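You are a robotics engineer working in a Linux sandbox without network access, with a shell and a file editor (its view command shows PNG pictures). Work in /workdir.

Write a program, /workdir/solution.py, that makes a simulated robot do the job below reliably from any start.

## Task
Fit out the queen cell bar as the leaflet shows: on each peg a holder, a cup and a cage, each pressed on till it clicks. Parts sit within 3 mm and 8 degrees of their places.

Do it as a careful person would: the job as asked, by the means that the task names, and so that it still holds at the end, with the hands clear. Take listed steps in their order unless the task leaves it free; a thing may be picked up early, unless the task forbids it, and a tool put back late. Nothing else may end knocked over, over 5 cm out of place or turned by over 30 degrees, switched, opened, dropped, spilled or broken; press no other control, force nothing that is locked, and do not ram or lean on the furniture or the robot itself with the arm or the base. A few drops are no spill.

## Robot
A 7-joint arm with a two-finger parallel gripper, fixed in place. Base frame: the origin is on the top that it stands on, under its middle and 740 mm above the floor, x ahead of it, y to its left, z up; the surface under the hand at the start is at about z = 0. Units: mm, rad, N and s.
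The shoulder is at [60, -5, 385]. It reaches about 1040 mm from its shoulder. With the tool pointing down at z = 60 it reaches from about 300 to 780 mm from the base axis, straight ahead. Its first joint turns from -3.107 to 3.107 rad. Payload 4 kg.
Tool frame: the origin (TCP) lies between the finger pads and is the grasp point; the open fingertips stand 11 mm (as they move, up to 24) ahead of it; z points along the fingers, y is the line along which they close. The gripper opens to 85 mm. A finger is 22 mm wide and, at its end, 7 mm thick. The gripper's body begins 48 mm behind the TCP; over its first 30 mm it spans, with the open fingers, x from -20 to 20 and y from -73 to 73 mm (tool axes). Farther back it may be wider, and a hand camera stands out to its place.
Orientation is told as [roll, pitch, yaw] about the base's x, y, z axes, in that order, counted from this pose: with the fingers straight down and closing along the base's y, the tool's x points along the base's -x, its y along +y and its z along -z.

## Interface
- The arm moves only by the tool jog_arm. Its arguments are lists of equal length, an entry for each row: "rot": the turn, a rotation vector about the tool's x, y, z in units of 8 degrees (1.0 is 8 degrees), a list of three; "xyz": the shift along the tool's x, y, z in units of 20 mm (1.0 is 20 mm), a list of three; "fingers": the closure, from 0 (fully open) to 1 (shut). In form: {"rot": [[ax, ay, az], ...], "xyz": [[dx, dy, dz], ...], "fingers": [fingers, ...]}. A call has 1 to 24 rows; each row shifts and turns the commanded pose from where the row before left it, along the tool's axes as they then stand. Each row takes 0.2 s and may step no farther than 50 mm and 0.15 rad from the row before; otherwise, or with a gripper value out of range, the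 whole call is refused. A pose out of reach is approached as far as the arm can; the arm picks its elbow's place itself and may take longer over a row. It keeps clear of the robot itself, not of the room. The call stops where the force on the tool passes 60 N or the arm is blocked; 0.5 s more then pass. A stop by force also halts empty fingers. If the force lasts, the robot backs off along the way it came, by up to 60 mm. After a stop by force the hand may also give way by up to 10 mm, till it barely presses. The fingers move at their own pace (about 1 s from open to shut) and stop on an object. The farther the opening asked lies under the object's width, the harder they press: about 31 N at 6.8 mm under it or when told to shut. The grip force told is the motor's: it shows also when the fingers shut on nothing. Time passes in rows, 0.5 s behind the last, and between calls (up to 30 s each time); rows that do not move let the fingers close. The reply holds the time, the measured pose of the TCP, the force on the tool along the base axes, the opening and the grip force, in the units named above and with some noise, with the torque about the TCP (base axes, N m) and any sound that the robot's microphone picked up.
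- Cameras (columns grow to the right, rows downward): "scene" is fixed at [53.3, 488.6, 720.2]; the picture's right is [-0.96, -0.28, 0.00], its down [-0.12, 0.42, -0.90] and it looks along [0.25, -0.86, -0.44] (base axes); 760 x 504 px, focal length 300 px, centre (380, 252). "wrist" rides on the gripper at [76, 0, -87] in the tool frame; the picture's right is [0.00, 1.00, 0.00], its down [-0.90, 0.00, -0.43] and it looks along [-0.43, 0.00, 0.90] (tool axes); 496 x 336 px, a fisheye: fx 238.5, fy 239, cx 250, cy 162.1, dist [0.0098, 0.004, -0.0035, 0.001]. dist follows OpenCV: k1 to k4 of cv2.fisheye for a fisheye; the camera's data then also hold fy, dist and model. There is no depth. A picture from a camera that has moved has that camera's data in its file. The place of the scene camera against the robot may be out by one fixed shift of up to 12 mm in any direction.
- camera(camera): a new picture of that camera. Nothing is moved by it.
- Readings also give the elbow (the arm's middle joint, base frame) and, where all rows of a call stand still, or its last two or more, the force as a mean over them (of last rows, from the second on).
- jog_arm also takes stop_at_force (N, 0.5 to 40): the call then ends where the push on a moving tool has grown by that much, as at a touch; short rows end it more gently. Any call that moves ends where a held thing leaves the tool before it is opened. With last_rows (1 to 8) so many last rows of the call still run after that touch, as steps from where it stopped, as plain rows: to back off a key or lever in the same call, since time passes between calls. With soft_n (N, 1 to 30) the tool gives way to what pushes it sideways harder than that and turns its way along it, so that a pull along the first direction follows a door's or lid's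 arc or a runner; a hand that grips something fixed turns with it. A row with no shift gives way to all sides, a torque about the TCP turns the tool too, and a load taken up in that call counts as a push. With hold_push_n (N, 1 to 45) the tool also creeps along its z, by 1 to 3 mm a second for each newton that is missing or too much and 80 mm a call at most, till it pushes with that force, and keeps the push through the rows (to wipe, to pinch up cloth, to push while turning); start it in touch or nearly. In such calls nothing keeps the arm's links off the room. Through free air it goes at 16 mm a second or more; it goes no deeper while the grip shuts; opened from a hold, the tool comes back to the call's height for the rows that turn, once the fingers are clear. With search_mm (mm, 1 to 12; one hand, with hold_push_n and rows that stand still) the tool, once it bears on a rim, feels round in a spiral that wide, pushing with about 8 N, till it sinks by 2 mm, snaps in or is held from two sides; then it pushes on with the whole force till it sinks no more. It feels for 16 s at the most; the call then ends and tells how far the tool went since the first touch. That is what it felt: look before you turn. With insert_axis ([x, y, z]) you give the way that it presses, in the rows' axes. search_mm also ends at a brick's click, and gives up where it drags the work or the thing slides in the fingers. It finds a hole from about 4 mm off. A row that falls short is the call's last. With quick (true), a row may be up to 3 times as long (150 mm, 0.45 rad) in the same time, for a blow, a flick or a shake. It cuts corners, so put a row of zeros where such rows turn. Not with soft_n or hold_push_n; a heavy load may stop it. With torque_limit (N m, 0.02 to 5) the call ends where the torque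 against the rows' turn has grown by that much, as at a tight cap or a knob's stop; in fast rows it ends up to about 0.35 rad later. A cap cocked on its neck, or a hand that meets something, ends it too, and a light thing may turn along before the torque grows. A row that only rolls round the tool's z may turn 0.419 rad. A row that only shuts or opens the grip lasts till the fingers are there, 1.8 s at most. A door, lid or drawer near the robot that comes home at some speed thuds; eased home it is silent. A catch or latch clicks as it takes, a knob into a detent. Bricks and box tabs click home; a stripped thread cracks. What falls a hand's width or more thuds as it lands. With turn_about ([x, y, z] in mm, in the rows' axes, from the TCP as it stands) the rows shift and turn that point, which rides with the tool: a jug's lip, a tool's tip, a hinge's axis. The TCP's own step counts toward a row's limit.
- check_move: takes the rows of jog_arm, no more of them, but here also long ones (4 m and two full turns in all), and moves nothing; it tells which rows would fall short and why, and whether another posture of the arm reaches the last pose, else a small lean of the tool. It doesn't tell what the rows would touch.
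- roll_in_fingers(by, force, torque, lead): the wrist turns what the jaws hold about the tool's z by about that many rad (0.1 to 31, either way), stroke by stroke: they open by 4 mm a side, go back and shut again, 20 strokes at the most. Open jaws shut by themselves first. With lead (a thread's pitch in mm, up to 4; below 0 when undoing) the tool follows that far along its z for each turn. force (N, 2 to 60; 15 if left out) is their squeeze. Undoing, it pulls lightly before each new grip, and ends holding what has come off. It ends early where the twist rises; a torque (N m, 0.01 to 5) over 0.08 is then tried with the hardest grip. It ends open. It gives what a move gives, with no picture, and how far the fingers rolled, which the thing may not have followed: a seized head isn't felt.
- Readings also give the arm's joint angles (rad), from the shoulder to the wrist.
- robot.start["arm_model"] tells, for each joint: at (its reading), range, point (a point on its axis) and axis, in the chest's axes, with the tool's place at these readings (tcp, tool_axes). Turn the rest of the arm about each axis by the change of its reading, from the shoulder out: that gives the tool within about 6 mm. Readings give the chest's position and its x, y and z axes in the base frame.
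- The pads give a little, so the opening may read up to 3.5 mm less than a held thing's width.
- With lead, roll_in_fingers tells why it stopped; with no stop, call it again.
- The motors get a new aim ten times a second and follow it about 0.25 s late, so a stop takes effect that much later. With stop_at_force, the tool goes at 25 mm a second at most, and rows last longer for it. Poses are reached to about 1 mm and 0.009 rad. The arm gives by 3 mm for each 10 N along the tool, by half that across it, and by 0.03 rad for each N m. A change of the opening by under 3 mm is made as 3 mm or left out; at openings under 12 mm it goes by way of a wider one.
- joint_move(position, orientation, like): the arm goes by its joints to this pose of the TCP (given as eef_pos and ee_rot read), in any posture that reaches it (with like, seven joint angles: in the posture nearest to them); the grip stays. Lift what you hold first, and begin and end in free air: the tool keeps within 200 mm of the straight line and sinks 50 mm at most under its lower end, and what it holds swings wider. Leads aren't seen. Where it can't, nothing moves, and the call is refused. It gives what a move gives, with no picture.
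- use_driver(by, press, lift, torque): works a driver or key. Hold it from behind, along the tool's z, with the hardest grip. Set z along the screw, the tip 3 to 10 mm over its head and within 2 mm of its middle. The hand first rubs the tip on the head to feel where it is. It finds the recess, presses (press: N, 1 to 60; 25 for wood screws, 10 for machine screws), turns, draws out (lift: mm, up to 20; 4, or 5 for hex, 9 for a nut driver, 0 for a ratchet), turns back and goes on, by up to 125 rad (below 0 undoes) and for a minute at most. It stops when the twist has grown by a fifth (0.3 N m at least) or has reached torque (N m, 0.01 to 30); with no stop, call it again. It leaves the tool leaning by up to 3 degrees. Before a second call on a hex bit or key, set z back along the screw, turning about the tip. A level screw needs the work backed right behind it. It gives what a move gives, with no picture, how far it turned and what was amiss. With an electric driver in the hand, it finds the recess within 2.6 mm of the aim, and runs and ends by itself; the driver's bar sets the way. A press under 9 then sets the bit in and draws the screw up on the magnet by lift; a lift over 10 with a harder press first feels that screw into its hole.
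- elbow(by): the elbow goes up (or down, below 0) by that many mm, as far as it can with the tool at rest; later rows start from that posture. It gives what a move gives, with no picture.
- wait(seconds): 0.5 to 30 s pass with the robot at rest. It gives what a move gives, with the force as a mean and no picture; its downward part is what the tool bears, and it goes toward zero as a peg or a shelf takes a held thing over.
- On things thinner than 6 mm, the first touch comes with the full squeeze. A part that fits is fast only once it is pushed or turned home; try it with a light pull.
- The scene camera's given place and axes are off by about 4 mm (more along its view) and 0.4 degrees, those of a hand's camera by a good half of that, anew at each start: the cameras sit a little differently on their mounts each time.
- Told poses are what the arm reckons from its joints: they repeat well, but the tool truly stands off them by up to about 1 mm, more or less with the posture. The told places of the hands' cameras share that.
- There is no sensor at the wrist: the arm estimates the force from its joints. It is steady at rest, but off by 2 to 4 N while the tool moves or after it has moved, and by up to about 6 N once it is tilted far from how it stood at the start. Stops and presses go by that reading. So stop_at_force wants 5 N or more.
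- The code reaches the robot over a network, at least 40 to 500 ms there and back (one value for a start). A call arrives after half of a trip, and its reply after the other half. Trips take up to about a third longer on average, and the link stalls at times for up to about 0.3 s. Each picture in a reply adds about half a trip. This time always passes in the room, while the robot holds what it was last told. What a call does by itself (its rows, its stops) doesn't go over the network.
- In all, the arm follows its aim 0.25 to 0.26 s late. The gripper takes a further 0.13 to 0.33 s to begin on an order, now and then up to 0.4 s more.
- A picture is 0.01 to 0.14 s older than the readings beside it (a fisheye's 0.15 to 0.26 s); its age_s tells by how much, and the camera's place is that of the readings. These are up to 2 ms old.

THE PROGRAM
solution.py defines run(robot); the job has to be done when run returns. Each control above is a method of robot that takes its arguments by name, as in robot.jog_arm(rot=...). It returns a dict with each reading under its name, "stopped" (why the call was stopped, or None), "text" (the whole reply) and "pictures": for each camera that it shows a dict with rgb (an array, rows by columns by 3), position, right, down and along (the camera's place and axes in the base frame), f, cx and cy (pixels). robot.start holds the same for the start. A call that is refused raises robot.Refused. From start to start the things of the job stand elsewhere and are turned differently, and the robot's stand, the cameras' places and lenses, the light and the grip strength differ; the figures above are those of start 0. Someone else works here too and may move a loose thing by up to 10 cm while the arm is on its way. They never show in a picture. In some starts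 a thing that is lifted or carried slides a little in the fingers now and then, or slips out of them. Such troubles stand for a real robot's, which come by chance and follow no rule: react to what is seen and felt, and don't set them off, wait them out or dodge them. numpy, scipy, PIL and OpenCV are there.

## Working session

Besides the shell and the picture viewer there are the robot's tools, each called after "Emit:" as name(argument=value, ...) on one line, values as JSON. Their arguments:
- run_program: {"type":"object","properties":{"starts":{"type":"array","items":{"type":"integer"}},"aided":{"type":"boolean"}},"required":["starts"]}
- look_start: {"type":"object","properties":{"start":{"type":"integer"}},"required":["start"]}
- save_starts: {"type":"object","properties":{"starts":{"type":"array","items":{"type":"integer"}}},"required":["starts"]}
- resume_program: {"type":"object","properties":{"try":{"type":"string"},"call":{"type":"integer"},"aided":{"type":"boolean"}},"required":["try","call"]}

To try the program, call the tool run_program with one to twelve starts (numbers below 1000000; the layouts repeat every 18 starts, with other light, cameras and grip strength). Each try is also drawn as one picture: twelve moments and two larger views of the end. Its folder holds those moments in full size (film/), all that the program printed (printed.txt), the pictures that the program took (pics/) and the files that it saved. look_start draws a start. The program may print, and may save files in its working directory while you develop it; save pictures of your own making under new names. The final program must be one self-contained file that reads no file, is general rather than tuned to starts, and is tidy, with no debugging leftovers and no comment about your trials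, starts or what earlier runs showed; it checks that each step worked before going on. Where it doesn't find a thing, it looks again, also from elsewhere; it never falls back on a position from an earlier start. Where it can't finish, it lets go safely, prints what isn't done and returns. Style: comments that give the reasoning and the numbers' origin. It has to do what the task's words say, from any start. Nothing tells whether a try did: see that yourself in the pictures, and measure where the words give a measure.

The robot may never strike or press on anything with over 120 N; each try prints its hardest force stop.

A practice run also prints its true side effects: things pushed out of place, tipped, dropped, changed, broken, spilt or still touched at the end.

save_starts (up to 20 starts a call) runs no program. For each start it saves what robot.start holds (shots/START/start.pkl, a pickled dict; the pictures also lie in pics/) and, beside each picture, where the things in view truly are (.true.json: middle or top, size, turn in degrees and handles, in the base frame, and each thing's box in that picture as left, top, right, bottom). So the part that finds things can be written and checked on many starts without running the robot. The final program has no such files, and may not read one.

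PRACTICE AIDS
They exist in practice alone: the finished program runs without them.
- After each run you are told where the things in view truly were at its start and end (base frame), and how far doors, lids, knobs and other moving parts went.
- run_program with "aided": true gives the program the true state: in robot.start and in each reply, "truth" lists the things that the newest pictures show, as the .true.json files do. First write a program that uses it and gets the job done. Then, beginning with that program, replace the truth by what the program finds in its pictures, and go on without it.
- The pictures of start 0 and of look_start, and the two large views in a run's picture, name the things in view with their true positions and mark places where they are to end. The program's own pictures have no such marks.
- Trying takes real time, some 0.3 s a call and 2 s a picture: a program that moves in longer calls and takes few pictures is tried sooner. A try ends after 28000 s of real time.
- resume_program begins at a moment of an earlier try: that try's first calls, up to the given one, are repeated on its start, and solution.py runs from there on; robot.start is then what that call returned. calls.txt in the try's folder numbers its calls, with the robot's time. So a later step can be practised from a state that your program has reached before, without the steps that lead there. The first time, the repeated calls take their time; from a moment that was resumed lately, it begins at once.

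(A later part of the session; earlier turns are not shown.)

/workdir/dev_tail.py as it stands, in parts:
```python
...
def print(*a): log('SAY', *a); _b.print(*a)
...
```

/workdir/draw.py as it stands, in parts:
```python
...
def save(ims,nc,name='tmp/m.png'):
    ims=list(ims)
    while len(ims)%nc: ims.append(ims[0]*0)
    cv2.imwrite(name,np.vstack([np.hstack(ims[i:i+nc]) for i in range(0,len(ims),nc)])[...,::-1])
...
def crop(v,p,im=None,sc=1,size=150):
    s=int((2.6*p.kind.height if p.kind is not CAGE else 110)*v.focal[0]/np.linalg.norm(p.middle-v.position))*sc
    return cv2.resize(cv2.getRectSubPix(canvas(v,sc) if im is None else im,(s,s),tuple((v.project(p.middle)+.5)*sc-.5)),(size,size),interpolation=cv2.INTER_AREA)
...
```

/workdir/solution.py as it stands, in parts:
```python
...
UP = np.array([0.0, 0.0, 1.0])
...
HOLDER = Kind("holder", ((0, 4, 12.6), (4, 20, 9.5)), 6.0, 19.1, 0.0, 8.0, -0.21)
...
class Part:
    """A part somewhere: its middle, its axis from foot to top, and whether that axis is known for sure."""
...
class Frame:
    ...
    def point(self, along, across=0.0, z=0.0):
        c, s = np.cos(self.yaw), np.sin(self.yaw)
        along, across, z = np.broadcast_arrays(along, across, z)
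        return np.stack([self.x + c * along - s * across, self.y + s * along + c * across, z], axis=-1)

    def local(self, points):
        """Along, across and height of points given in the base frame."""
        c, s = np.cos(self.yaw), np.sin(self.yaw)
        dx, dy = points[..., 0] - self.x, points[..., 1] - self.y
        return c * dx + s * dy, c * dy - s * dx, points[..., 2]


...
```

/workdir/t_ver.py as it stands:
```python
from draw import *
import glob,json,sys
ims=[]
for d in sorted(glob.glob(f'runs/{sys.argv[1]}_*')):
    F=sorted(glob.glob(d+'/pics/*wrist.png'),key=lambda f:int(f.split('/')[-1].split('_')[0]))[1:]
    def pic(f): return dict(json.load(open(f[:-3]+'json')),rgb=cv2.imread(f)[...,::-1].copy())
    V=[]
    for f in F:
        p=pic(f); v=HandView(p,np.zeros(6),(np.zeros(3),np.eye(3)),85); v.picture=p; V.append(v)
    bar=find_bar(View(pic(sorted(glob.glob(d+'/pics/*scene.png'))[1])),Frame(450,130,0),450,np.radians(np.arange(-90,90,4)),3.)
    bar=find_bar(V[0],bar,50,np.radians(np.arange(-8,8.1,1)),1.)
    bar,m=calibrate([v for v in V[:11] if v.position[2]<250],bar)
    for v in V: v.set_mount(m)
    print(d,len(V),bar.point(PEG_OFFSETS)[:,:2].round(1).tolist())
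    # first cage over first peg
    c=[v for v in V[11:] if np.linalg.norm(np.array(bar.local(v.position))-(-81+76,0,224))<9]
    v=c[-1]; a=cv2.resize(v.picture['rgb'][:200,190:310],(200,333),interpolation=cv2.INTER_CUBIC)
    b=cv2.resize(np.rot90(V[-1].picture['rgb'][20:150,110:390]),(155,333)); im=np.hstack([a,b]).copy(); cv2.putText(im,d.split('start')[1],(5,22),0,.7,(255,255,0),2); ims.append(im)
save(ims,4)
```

Emit:
run_program(starts=[41,42,43,44,45,46,52003,130011,270454,481207,733330,905118], aided=false)

```text
start 41: the program ran to its end; ended at 573 s after 339 calls; force stops 0; side effects: none; picture: runs/035_start41/film.png
truly, at the start (base frame, mm): cup holder middle [616.0, -52.0, 10.0], turned 169.0 degrees; roller cage middle [461.0, 214.0, 36.0], turned 135.0 degrees; cup holder middle [809.0, 124.0, 10.0], turned 2.0 degrees; cell cup middle [514.0, 235.0, 9.0], turned 135.0 degrees; roller cage middle [194.0, 221.0, 36.0], turned -94.0 degrees; cup holder middle [737.0, 181.0, 10.0], turned -45.0 degrees; cell cup middle [446.0, -75.0, 9.0], turned -143.0 degrees; roller cage middle [293.0, 159.0, 36.0], turned 145.0 degrees; cup holder middle [696.0, -66.0, 10.0], turned -90.0 degrees; cell cup middle [431.0, 343.0, 9.0], turned 18.0 degrees; roller cage middle [490.0, 291.0, 36.0], turned -73.0 degrees; cell bar leaflet middle [446.0, -221.0, 133.0], turned -179.0 degrees
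truly, at the end (base frame, mm): roller cage middle [473.0, 115.0, 76.0], turned 108.0 degrees; roller cage middle [581.0, 115.0, 76.0], turned -144.0 degrees; roller cage middle [419.0, 115.0, 76.0], turned 111.0 degrees; roller cage middle [527.0, 115.0, 76.0], turned -107.0 degrees; cell bar leaflet middle [446.0, -221.0, 133.0], turned -179.0 degrees
4 of 4 holders are on
4 of 4 cups are on
4 of 4 cages are on

start 42: the program ran to its end; ended at 536 s after 338 calls; force stops 0; side effects: none; picture: runs/035_start42/film.png
truly, at the start (base frame, mm): cup holder middle [695.0, 38.0, 10.0], turned -175.0 degrees; roller cage middle [435.0, 120.0, 36.0], turned -97.0 degrees; cup holder middle [540.0, -14.0, 10.0], turned 128.0 degrees; cell cup middle [408.0, 12.0, 9.0], turned -28.0 degrees; roller cage middle [207.0, 3.0, 36.0], turned 85.0 degrees; cup holder middle [742.0, -114.0, 10.0], turned 133.0 degrees; cell cup middle [689.0, 128.0, 9.0], turned -3.0 degrees; roller cage middle [506.0, 119.0, 36.0], turned -46.0 degrees; cup holder middle [630.0, -62.0, 10.0], turned -170.0 degrees; cell cup middle [465.0, -36.0, 9.0], turned -32.0 degrees; roller cage middle [290.0, 7.0, 36.0], turned 30.0 degrees; cell bar leaflet middle [486.0, -294.0, 133.0], turned -180.0 degrees
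truly, at the end (base frame, mm): roller cage middle [369.0, 65.0, 76.0], turned -114.0 degrees; roller cage middle [531.0, 65.0, 76.0], turned 83.0 degrees; roller cage middle [423.0, 65.0, 76.0], turned -62.0 degrees; roller cage middle [477.0, 65.0, 76.0], turned 28.0 degrees; cell bar leaflet middle [486.0, -294.0, 133.0], turned -180.0 degrees
4 of 4 holders are on
4 of 4 cups are on
4 of 4 cages are on

start 43: the program ran to its end; ended at 855 s after 496 calls; force stops 0; side effects: none; picture: runs/035_start43/film.png
truly, at the start (base frame, mm): cup holder middle [495.0, -163.0, 10.0], turned -74.0 degrees; cell cup middle [627.0, 73.0, 9.0], turned 139.0 degrees; roller cage middle [199.0, 22.0, 36.0], turned 9.0 degrees; cup holder middle [484.0, 106.0, 10.0], turned -165.0 degrees; roller cage middle [345.0, 207.0, 36.0], turned 48.0 degrees; cup holder middle [636.0, -94.0, 10.0], turned -133.0 degrees; cell cup middle [449.0, -130.0, 9.0], turned -43.0 degrees; roller cage middle [415.0, 149.0, 36.0], turned 161.0 degrees; cup holder middle [773.0, 106.0, 10.0], turned 95.0 degrees; cell cup middle [541.0, -132.0, 9.0], turned -176.0 degrees; roller cage middle [262.0, 13.0, 36.0], turned -105.0 degrees; cell bar leaflet middle [562.0, -317.0, 133.0], turned 176.0 degrees
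truly, at the end (base frame, mm): roller cage middle [581.0, 15.0, 76.0], turned -112.0 degrees; roller cage middle [419.0, 15.0, 76.0], turned 13.0 degrees; roller cage middle [473.0, 15.0, 76.0], turned 139.0 degrees; roller cage middle [527.0, 15.0, 76.0], turned -124.0 degrees; cell bar leaflet middle [562.0, -317.0, 133.0], turned 176.0 degrees
a part has slipped from the fingers; looking again
a part has slipped from the fingers; looking again
4 of 4 holders are on
4 of 4 cups are on
4 of 4 cages are on

start 44: the program ran to its end; ended at 609 s after 349 calls; force stops 0; side effects: none; picture: runs/035_start44/film.png
truly, at the start (base frame, mm): cup holder middle [549.0, -100.0, 10.0], turned -21.0 degrees; roller cage middle [303.0, -3.0, 36.0], turned 166.0 degrees; cup holder middle [492.0, -49.0, 10.0], turned 112.0 degrees; cell cup middle [501.0, -164.0, 9.0], turned -96.0 degrees; roller cage middle [441.0, 128.0, 36.0], turned 106.0 degrees; cup holder middle [581.0, 120.0, 10.0], turned 39.0 degrees; cell cup middle [291.0, -44.0, 9.0], turned 176.0 degrees; roller cage middle [483.0, -118.0, 36.0], turned -178.0 degrees; cup holder middle [574.0, -171.0, 10.0], turned -18.0 degrees; cell cup middle [207.0, -140.0, 9.0], turned -131.0 degrees; roller cage middle [370.0, 63.0, 36.0], turned -67.0 degrees; cell bar leaflet middle [553.0, -301.0, 133.0], turned -179.0 degrees; grafting tool middle [99.0, -260.0, 4.0], turned -156.0 degrees
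truly, at the end (base frame, mm): roller cage middle [581.0, 15.0, 76.0], turned -172.0 degrees; roller cage middle [473.0, 15.0, 76.0], turned 87.0 degrees; roller cage middle [419.0, 15.0, 76.0], turned -159.0 degrees; roller cage middle [527.0, 15.0, 76.0], turned -68.0 degrees; cell bar leaflet middle [553.0, -301.0, 133.0], turned -179.0 degrees
4 of 4 holders are on
4 of 4 cups are on
4 of 4 cages are on

start 45: the program ran to its end; ended at 625 s after 378 calls; force stops 0; side effects: none; picture: runs/035_start45/film.png
truly, at the start (base frame, mm): cup holder middle [838.0, 107.0, 10.0], turned 87.0 degrees; cell cup middle [657.0, 78.0, 9.0], turned 127.0 degrees; roller cage middle [524.0, 66.0, 36.0], turned -77.0 degrees; cup holder middle [695.0, -38.0, 10.0], turned -64.0 degrees; cell cup middle [380.0, 219.0, 9.0], turned -146.0 degrees; roller cage middle [317.0, 169.0, 36.0], turned -113.0 degrees; cup holder middle [490.0, 269.0, 10.0], turned 5.0 degrees; cell cup middle [664.0, 181.0, 9.0], turned 82.0 degrees; roller cage middle [408.0, 33.0, 36.0], turned 157.0 degrees; cup holder middle [841.0, 164.0, 10.0], turned 17.0 degrees; cell cup middle [362.0, 5.0, 9.0], turned -165.0 degrees; roller cage middle [466.0, 189.0, 36.0], turned 97.0 degrees; cell bar leaflet middle [452.0, -192.0, 133.0], turned 174.0 degrees
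truly, at the end (base frame, mm): roller cage middle [581.0, 115.0, 76.0], turned -164.0 degrees; roller cage middle [419.0, 115.0, 76.0], turned -147.0 degrees; roller cage middle [527.0, 115.0, 76.0], turned 121.0 degrees; roller cage middle [473.0, 115.0, 76.0], turned 71.0 degrees; cell bar leaflet middle [452.0, -192.0, 133.0], turned 174.0 degrees
the holder is not between the fingers; looking again
4 of 4 holders are on
4 of 4 cups are on
4 of 4 cages are on

start 46: the program ran to its end; ended at 517 s after 319 calls; force stops 0; side effects: none; picture: runs/035_start46/film.png
truly, at the start (base frame, mm): cup holder middle [661.0, -17.0, 10.0], turned 138.0 degrees; cell cup middle [330.0, 24.0, 9.0], turned -122.0 degrees; roller cage middle [346.0, -153.0, 36.0], turned -54.0 degrees; cup holder middle [729.0, 9.0, 10.0], turned -148.0 degrees; cell cup middle [530.0, 111.0, 9.0], turned -38.0 degrees; roller cage middle [426.0, -116.0, 36.0], turned 58.0 degrees; cup holder middle [672.0, 69.0, 10.0], turned 17.0 degrees; cell cup middle [413.0, -26.0, 9.0], turned -56.0 degrees; roller cage middle [596.0, -62.0, 36.0], turned -17.0 degrees; cup holder middle [770.0, -86.0, 10.0], turned -179.0 degrees; cell cup middle [444.0, 188.0, 9.0], turned -150.0 degrees; roller cage middle [496.0, -40.0, 36.0], turned -79.0 degrees; cell bar leaflet middle [579.0, -304.0, 133.0], turned 176.0 degrees; grafting tool middle [99.0, -260.0, 4.0], turned -156.0 degrees
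truly, at the end (base frame, mm): roller cage middle [473.0, 15.0, 76.0], turned -23.0 degrees; roller cage middle [581.0, 15.0, 76.0], turned 74.0 degrees; roller cage middle [527.0, 15.0, 76.0], turned -11.0 degrees; roller cage middle [419.0, 15.0, 76.0], turned -73.0 degrees; cell bar leaflet middle [579.0, -304.0, 133.0], turned 176.0 degrees
4 of 4 holders are on
4 of 4 cups are on
4 of 4 cages are on

start 52003: the program ran to its end; ended at 580 s after 364 calls; force stops 0; side effects: none; picture: runs/035_start52003/film.png
truly, at the start (base frame, mm): cup holder middle [697.0, 62.0, 10.0], turned -112.0 degrees; cell cup middle [741.0, -157.0, 9.0], turned 53.0 degrees; roller cage middle [408.0, -62.0, 36.0], turned -99.0 degrees; cup holder middle [764.0, -81.0, 10.0], turned -72.0 degrees; cell cup middle [319.0, -99.0, 9.0], turned -136.0 degrees; roller cage middle [158.0, -24.0, 36.0], turned 130.0 degrees; cup holder middle [658.0, -63.0, 10.0], turned 58.0 degrees; cell cup middle [473.0, -159.0, 9.0], turned -19.0 degrees; roller cage middle [593.0, -42.0, 36.0], turned -133.0 degrees; cup holder middle [695.0, 6.0, 10.0], turned -173.0 degrees; cell cup middle [356.0, 172.0, 9.0], turned -164.0 degrees; roller cage middle [621.0, 84.0, 36.0], turned 164.0 degrees; cell bar leaflet middle [590.0, -303.0, 133.0], turned -176.0 degrees
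truly, at the end (base frame, mm): cup holder middle [527.0, 15.0, 46.0], turned -118.0 degrees; roller cage middle [527.0, 15.0, 76.0], turned -50.0 degrees; roller cage middle [581.0, 15.0, 76.0], turned 145.0 degrees; cup holder middle [581.0, 15.0, 46.0], turned 74.0 degrees; roller cage middle [419.0, 15.0, 76.0], turned -128.0 degrees; roller cage middle [473.0, 15.0, 76.0], turned 155.0 degrees; cell bar leaflet middle [590.0, -303.0, 133.0], turned -176.0 degrees
a part has slipped from the fingers; looking again
4 of 4 holders are on
4 of 4 cups are on
4 of 4 cages are on

start 130011: the program ran to its end; ended at 537 s after 338 calls; force stops 0; side effects: none; picture: runs/035_start130011/film.png
truly, at the start (base frame, mm): cup holder middle [557.0, 481.0, 10.0], turned -71.0 degrees; cell cup middle [252.0, 256.0, 9.0], turned 136.0 degrees; roller cage middle [363.0, 175.0, 36.0], turned -165.0 degrees; cup holder middle [630.0, 423.0, 10.0], turned 117.0 degrees; cell cup middle [275.0, 281.0, 9.0], turned 40.0 degrees; roller cage middle [170.0, 85.0, 36.0], turned 165.0 degrees; cup holder middle [540.0, 335.0, 10.0], turned -127.0 degrees; cell cup middle [465.0, 399.0, 9.0], turned 35.0 degrees; roller cage middle [295.0, 79.0, 36.0], turned -84.0 degrees; cup holder middle [442.0, 216.0, 10.0], turned -130.0 degrees; cell cup middle [587.0, 283.0, 9.0], turned 129.0 degrees; roller cage middle [444.0, 141.0, 36.0], turned -59.0 degrees; cell bar leaflet middle [640.0, 99.0, 133.0], turned -143.0 degrees
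truly, at the end (base frame, mm): roller cage middle [359.0, 239.0, 76.0], turned -101.0 degrees; roller cage middle [436.0, 315.0, 76.0], turned -166.0 degrees; roller cage middle [397.0, 277.0, 76.0], turned -59.0 degrees; roller cage middle [321.0, 201.0, 76.0], turned -33.0 degrees; cell bar leaflet middle [640.0, 99.0, 133.0], turned -143.0 degrees
4 of 4 holders are on
4 of 4 cups are on
4 of 4 cages are on

start 270454: the program ran to its end; ended at 538 s after 355 calls; force stops 0; side effects: none; picture: runs/035_start270454/film.png
truly, at the start (base frame, mm): cup holder middle [627.0, -116.0, 10.0], turned 78.0 degrees; cell cup middle [770.0, -73.0, 9.0], turned -136.0 degrees; roller cage middle [308.0, 39.0, 36.0], turned 12.0 degrees; cup holder middle [544.0, -70.0, 10.0], turned 54.0 degrees; cell cup middle [336.0, -99.0, 9.0], turned 53.0 degrees; roller cage middle [521.0, 101.0, 36.0], turned -174.0 degrees; cup holder middle [690.0, 79.0, 10.0], turned -142.0 degrees; cell cup middle [608.0, -37.0, 9.0], turned -100.0 degrees; roller cage middle [283.0, -130.0, 36.0], turned 31.0 degrees; cup holder middle [717.0, -7.0, 10.0], turned 27.0 degrees; cell cup middle [526.0, -124.0, 9.0], turned 178.0 degrees; roller cage middle [470.0, -118.0, 36.0], turned -29.0 degrees
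truly, at the end (base frame, mm): roller cage middle [581.0, 15.0, 76.0], turned -9.0 degrees; roller cage middle [419.0, 15.0, 76.0], turned 173.0 degrees; roller cage middle [527.0, 15.0, 76.0], turned 64.0 degrees; roller cage middle [473.0, 15.0, 76.0], turned -14.0 degrees; cell bar leaflet middle [513.0, -315.0, 133.0], turned 178.0 degrees
4 of 4 holders are on
4 of 4 cups are on
4 of 4 cages are on

start 481207: the program ran to its end; ended at 569 s after 358 calls; force stops 0; side effects: none; picture: runs/035_start481207/film.png
truly, at the start (base frame, mm): cup holder middle [510.0, 2.0, 10.0], turned -173.0 degrees; cell cup middle [640.0, 163.0, 9.0], turned -8.0 degrees; roller cage middle [175.0, -38.0, 36.0], turned 0.0 degrees; cup holder middle [555.0, 227.0, 10.0], turned -89.0 degrees; cell cup middle [506.0, 175.0, 9.0], turned -22.0 degrees; roller cage middle [462.0, 16.0, 36.0], turned -94.0 degrees; cup holder middle [566.0, -4.0, 10.0], turned 80.0 degrees; cell cup middle [214.0, 252.0, 9.0], turned 136.0 degrees; roller cage middle [524.0, 56.0, 36.0], turned 123.0 degrees; cup holder middle [716.0, 52.0, 10.0], turned -3.0 degrees; cell cup middle [215.0, 104.0, 9.0], turned -128.0 degrees; roller cage middle [224.0, 49.0, 36.0], turned -32.0 degrees
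truly, at the end (base frame, mm): roller cage middle [531.0, 115.0, 76.0], turned 18.0 degrees; roller cage middle [369.0, 115.0, 76.0], turned -97.0 degrees; roller cage middle [423.0, 115.0, 76.0], turned 116.0 degrees; roller cage middle [477.0, 115.0, 76.0], turned -28.0 degrees; cell bar leaflet middle [450.0, -196.0, 133.0], turned -174.0 degrees
4 of 4 holders are on
4 of 4 cups are on
4 of 4 cages are on

start 733330: the program ran to its end; ended at 582 s after 377 calls; force stops 0; side effects: none; picture: runs/035_start733330/film.png
truly, at the start (base frame, mm): cup holder middle [661.0, -17.0, 10.0], turned 138.0 degrees; cell cup middle [330.0, 24.0, 9.0], turned -122.0 degrees; roller cage middle [346.0, -153.0, 36.0], turned -54.0 degrees; cup holder middle [729.0, 9.0, 10.0], turned -148.0 degrees; cell cup middle [530.0, 111.0, 9.0], turned -38.0 degrees; roller cage middle [426.0, -116.0, 36.0], turned 58.0 degrees; cup holder middle [672.0, 69.0, 10.0], turned 17.0 degrees; cell cup middle [413.0, -26.0, 9.0], turned -56.0 degrees; roller cage middle [596.0, -62.0, 36.0], turned -17.0 degrees; cup holder middle [770.0, -86.0, 10.0], turned -179.0 degrees; cell cup middle [444.0, 188.0, 9.0], turned -150.0 degrees; roller cage middle [496.0, -40.0, 36.0], turned -79.0 degrees; cell bar leaflet middle [579.0, -304.0, 133.0], turned 176.0 degrees
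truly, at the end (base frame, mm): roller cage middle [419.0, 15.0, 76.0], turned -26.0 degrees; roller cage middle [473.0, 15.0, 76.0], turned 75.0 degrees; roller cage middle [527.0, 15.0, 76.0], turned -11.0 degrees; roller cage middle [582.0, 15.0, 76.0], turned 8.0 degrees; cell bar leaflet middle [579.0, -304.0, 133.0], turned 176.0 degrees
the cup has slid in the fingers; looking again
4 of 4 holders are on
4 of 4 cups are on
4 of 4 cages are on

start 905118: the program ran to its end; ended at 596 s after 341 calls; force stops 0; side effects: none; picture: runs/035_start905118/film.png
truly, at the start (base frame, mm): cup holder middle [695.0, 38.0, 10.0], turned -175.0 degrees; cell cup middle [573.0, -118.0, 9.0], turned -81.0 degrees; roller cage middle [435.0, 120.0, 36.0], turned -97.0 degrees; cup holder middle [540.0, -14.0, 10.0], turned 128.0 degrees; cell cup middle [408.0, 12.0, 9.0], turned -28.0 degrees; roller cage middle [207.0, 2.0, 36.0], turned 85.0 degrees; cup holder middle [742.0, -114.0, 10.0], turned 133.0 degrees; cell cup middle [689.0, 128.0, 9.0], turned -3.0 degrees; roller cage middle [506.0, 119.0, 36.0], turned -46.0 degrees; cup holder middle [630.0, -62.0, 10.0], turned -170.0 degrees; cell cup middle [465.0, -36.0, 9.0], turned -32.0 degrees; roller cage middle [290.0, 7.0, 36.0], turned 30.0 degrees
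truly, at the end (base frame, mm): roller cage middle [423.0, 65.0, 76.0], turned -114.0 degrees; roller cage middle [531.0, 65.0, 76.0], turned 83.0 degrees; roller cage middle [369.0, 65.0, 76.0], turned -62.0 degrees; roller cage middle [477.0, 65.0, 76.0], turned 28.0 degrees; cell bar leaflet middle [486.0, -294.0, 133.0], turned -180.0 degrees
4 of 4 holders are on
4 of 4 cups are on
4 of 4 cages are on
```

```bash
cd /workdir && python - <<'E'
s=open('t_ver.py').read()
i=s.index('    print(d,len(V)')
s=s[:i]+'''    row=[]
    for at,z,peg in ((-27,190,-81),(-81,224,-27),(-81,224,27),(27,224,81)):
        off=[np.linalg.norm(np.array(bar.local(v.position))-(at+76,0,z)) for v in V]
        c=[v for v,o in zip(V[11:],off[11:]) if o<10]
        if not c: print(d,'no view',at,z); row.append(np.zeros((105,105,3),np.uint8)); continue
        row.append(crop(c[-1],Part(HOLDER,bar.point(peg,0,56),UP),size=105))
    row.append(cv2.resize(V[-1].picture['rgb'][25:135,110:390],(267,105)))
    im=np.hstack(row).copy(); cv2.putText(im,d.split('start')[1],(3,16),0,.55,(255,255,0),2); ims.append(im)
save(ims,2,'tmp/all.png')
'''
open('t_ver3.py','w').write(s)
E
python t_ver3.py 035; cmp solution.py runs/035_start41/solution.py && echo "solution.py is the tried version"; grep -n -E "truth|open\(|pickle|DEV" solution.py; awk 'length>120' solution.py; wc -l solution.py
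```

```text
solution.py is the tried version
1267 solution.py
```

View /workdir/tmp/all.png

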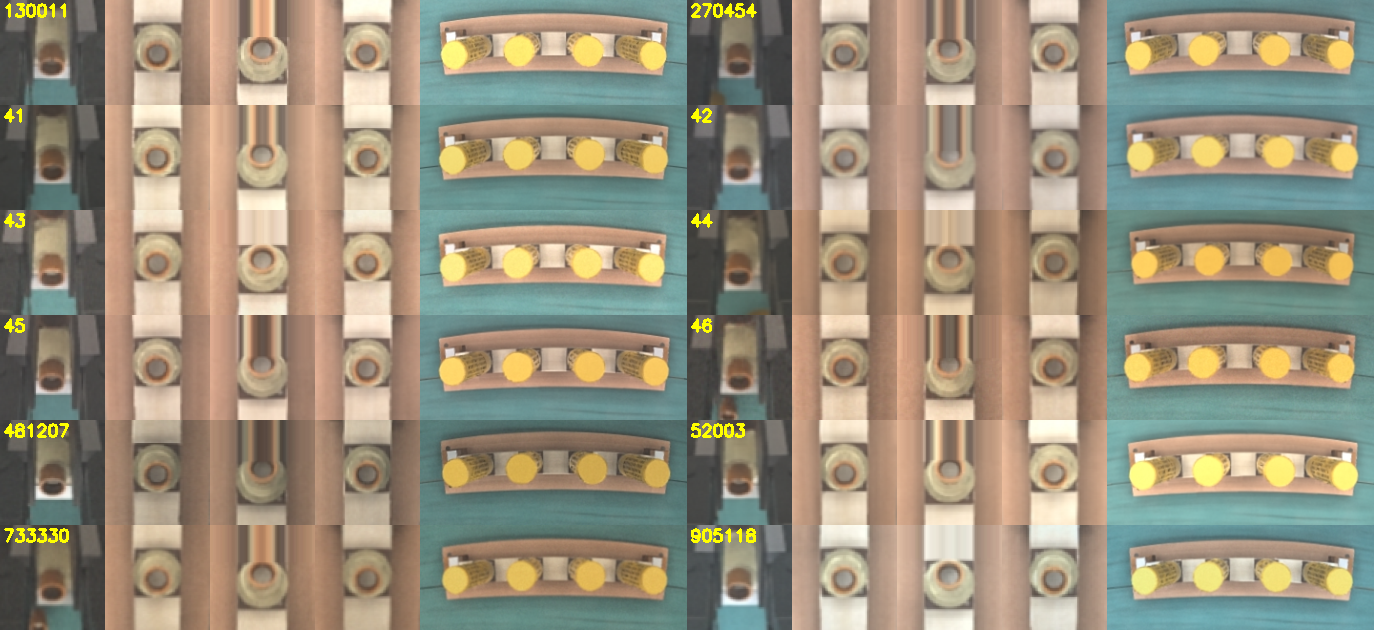

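```bash
cd /workdir && cmp solution.py old/final_v2.py && echo identical && wc -l solution.py && python -c "import ast;ast.parse(open('solution.py').read());print('parses')" && grep -nE "truth|open\(|pickle|imwrite|np\.load|np\.save" solution.py; grep -nE "^(import|from) " solution.py
```

```text
identical
1267 solution.py
parses
11:from dataclasses import dataclass, replace
12:from itertools import islice, product
14:import cv2
15:import numpy as np
16:from scipy import ndimage
17:from scipy.optimize import least_squares
18:from scipy.spatial.transform import Rotation
```

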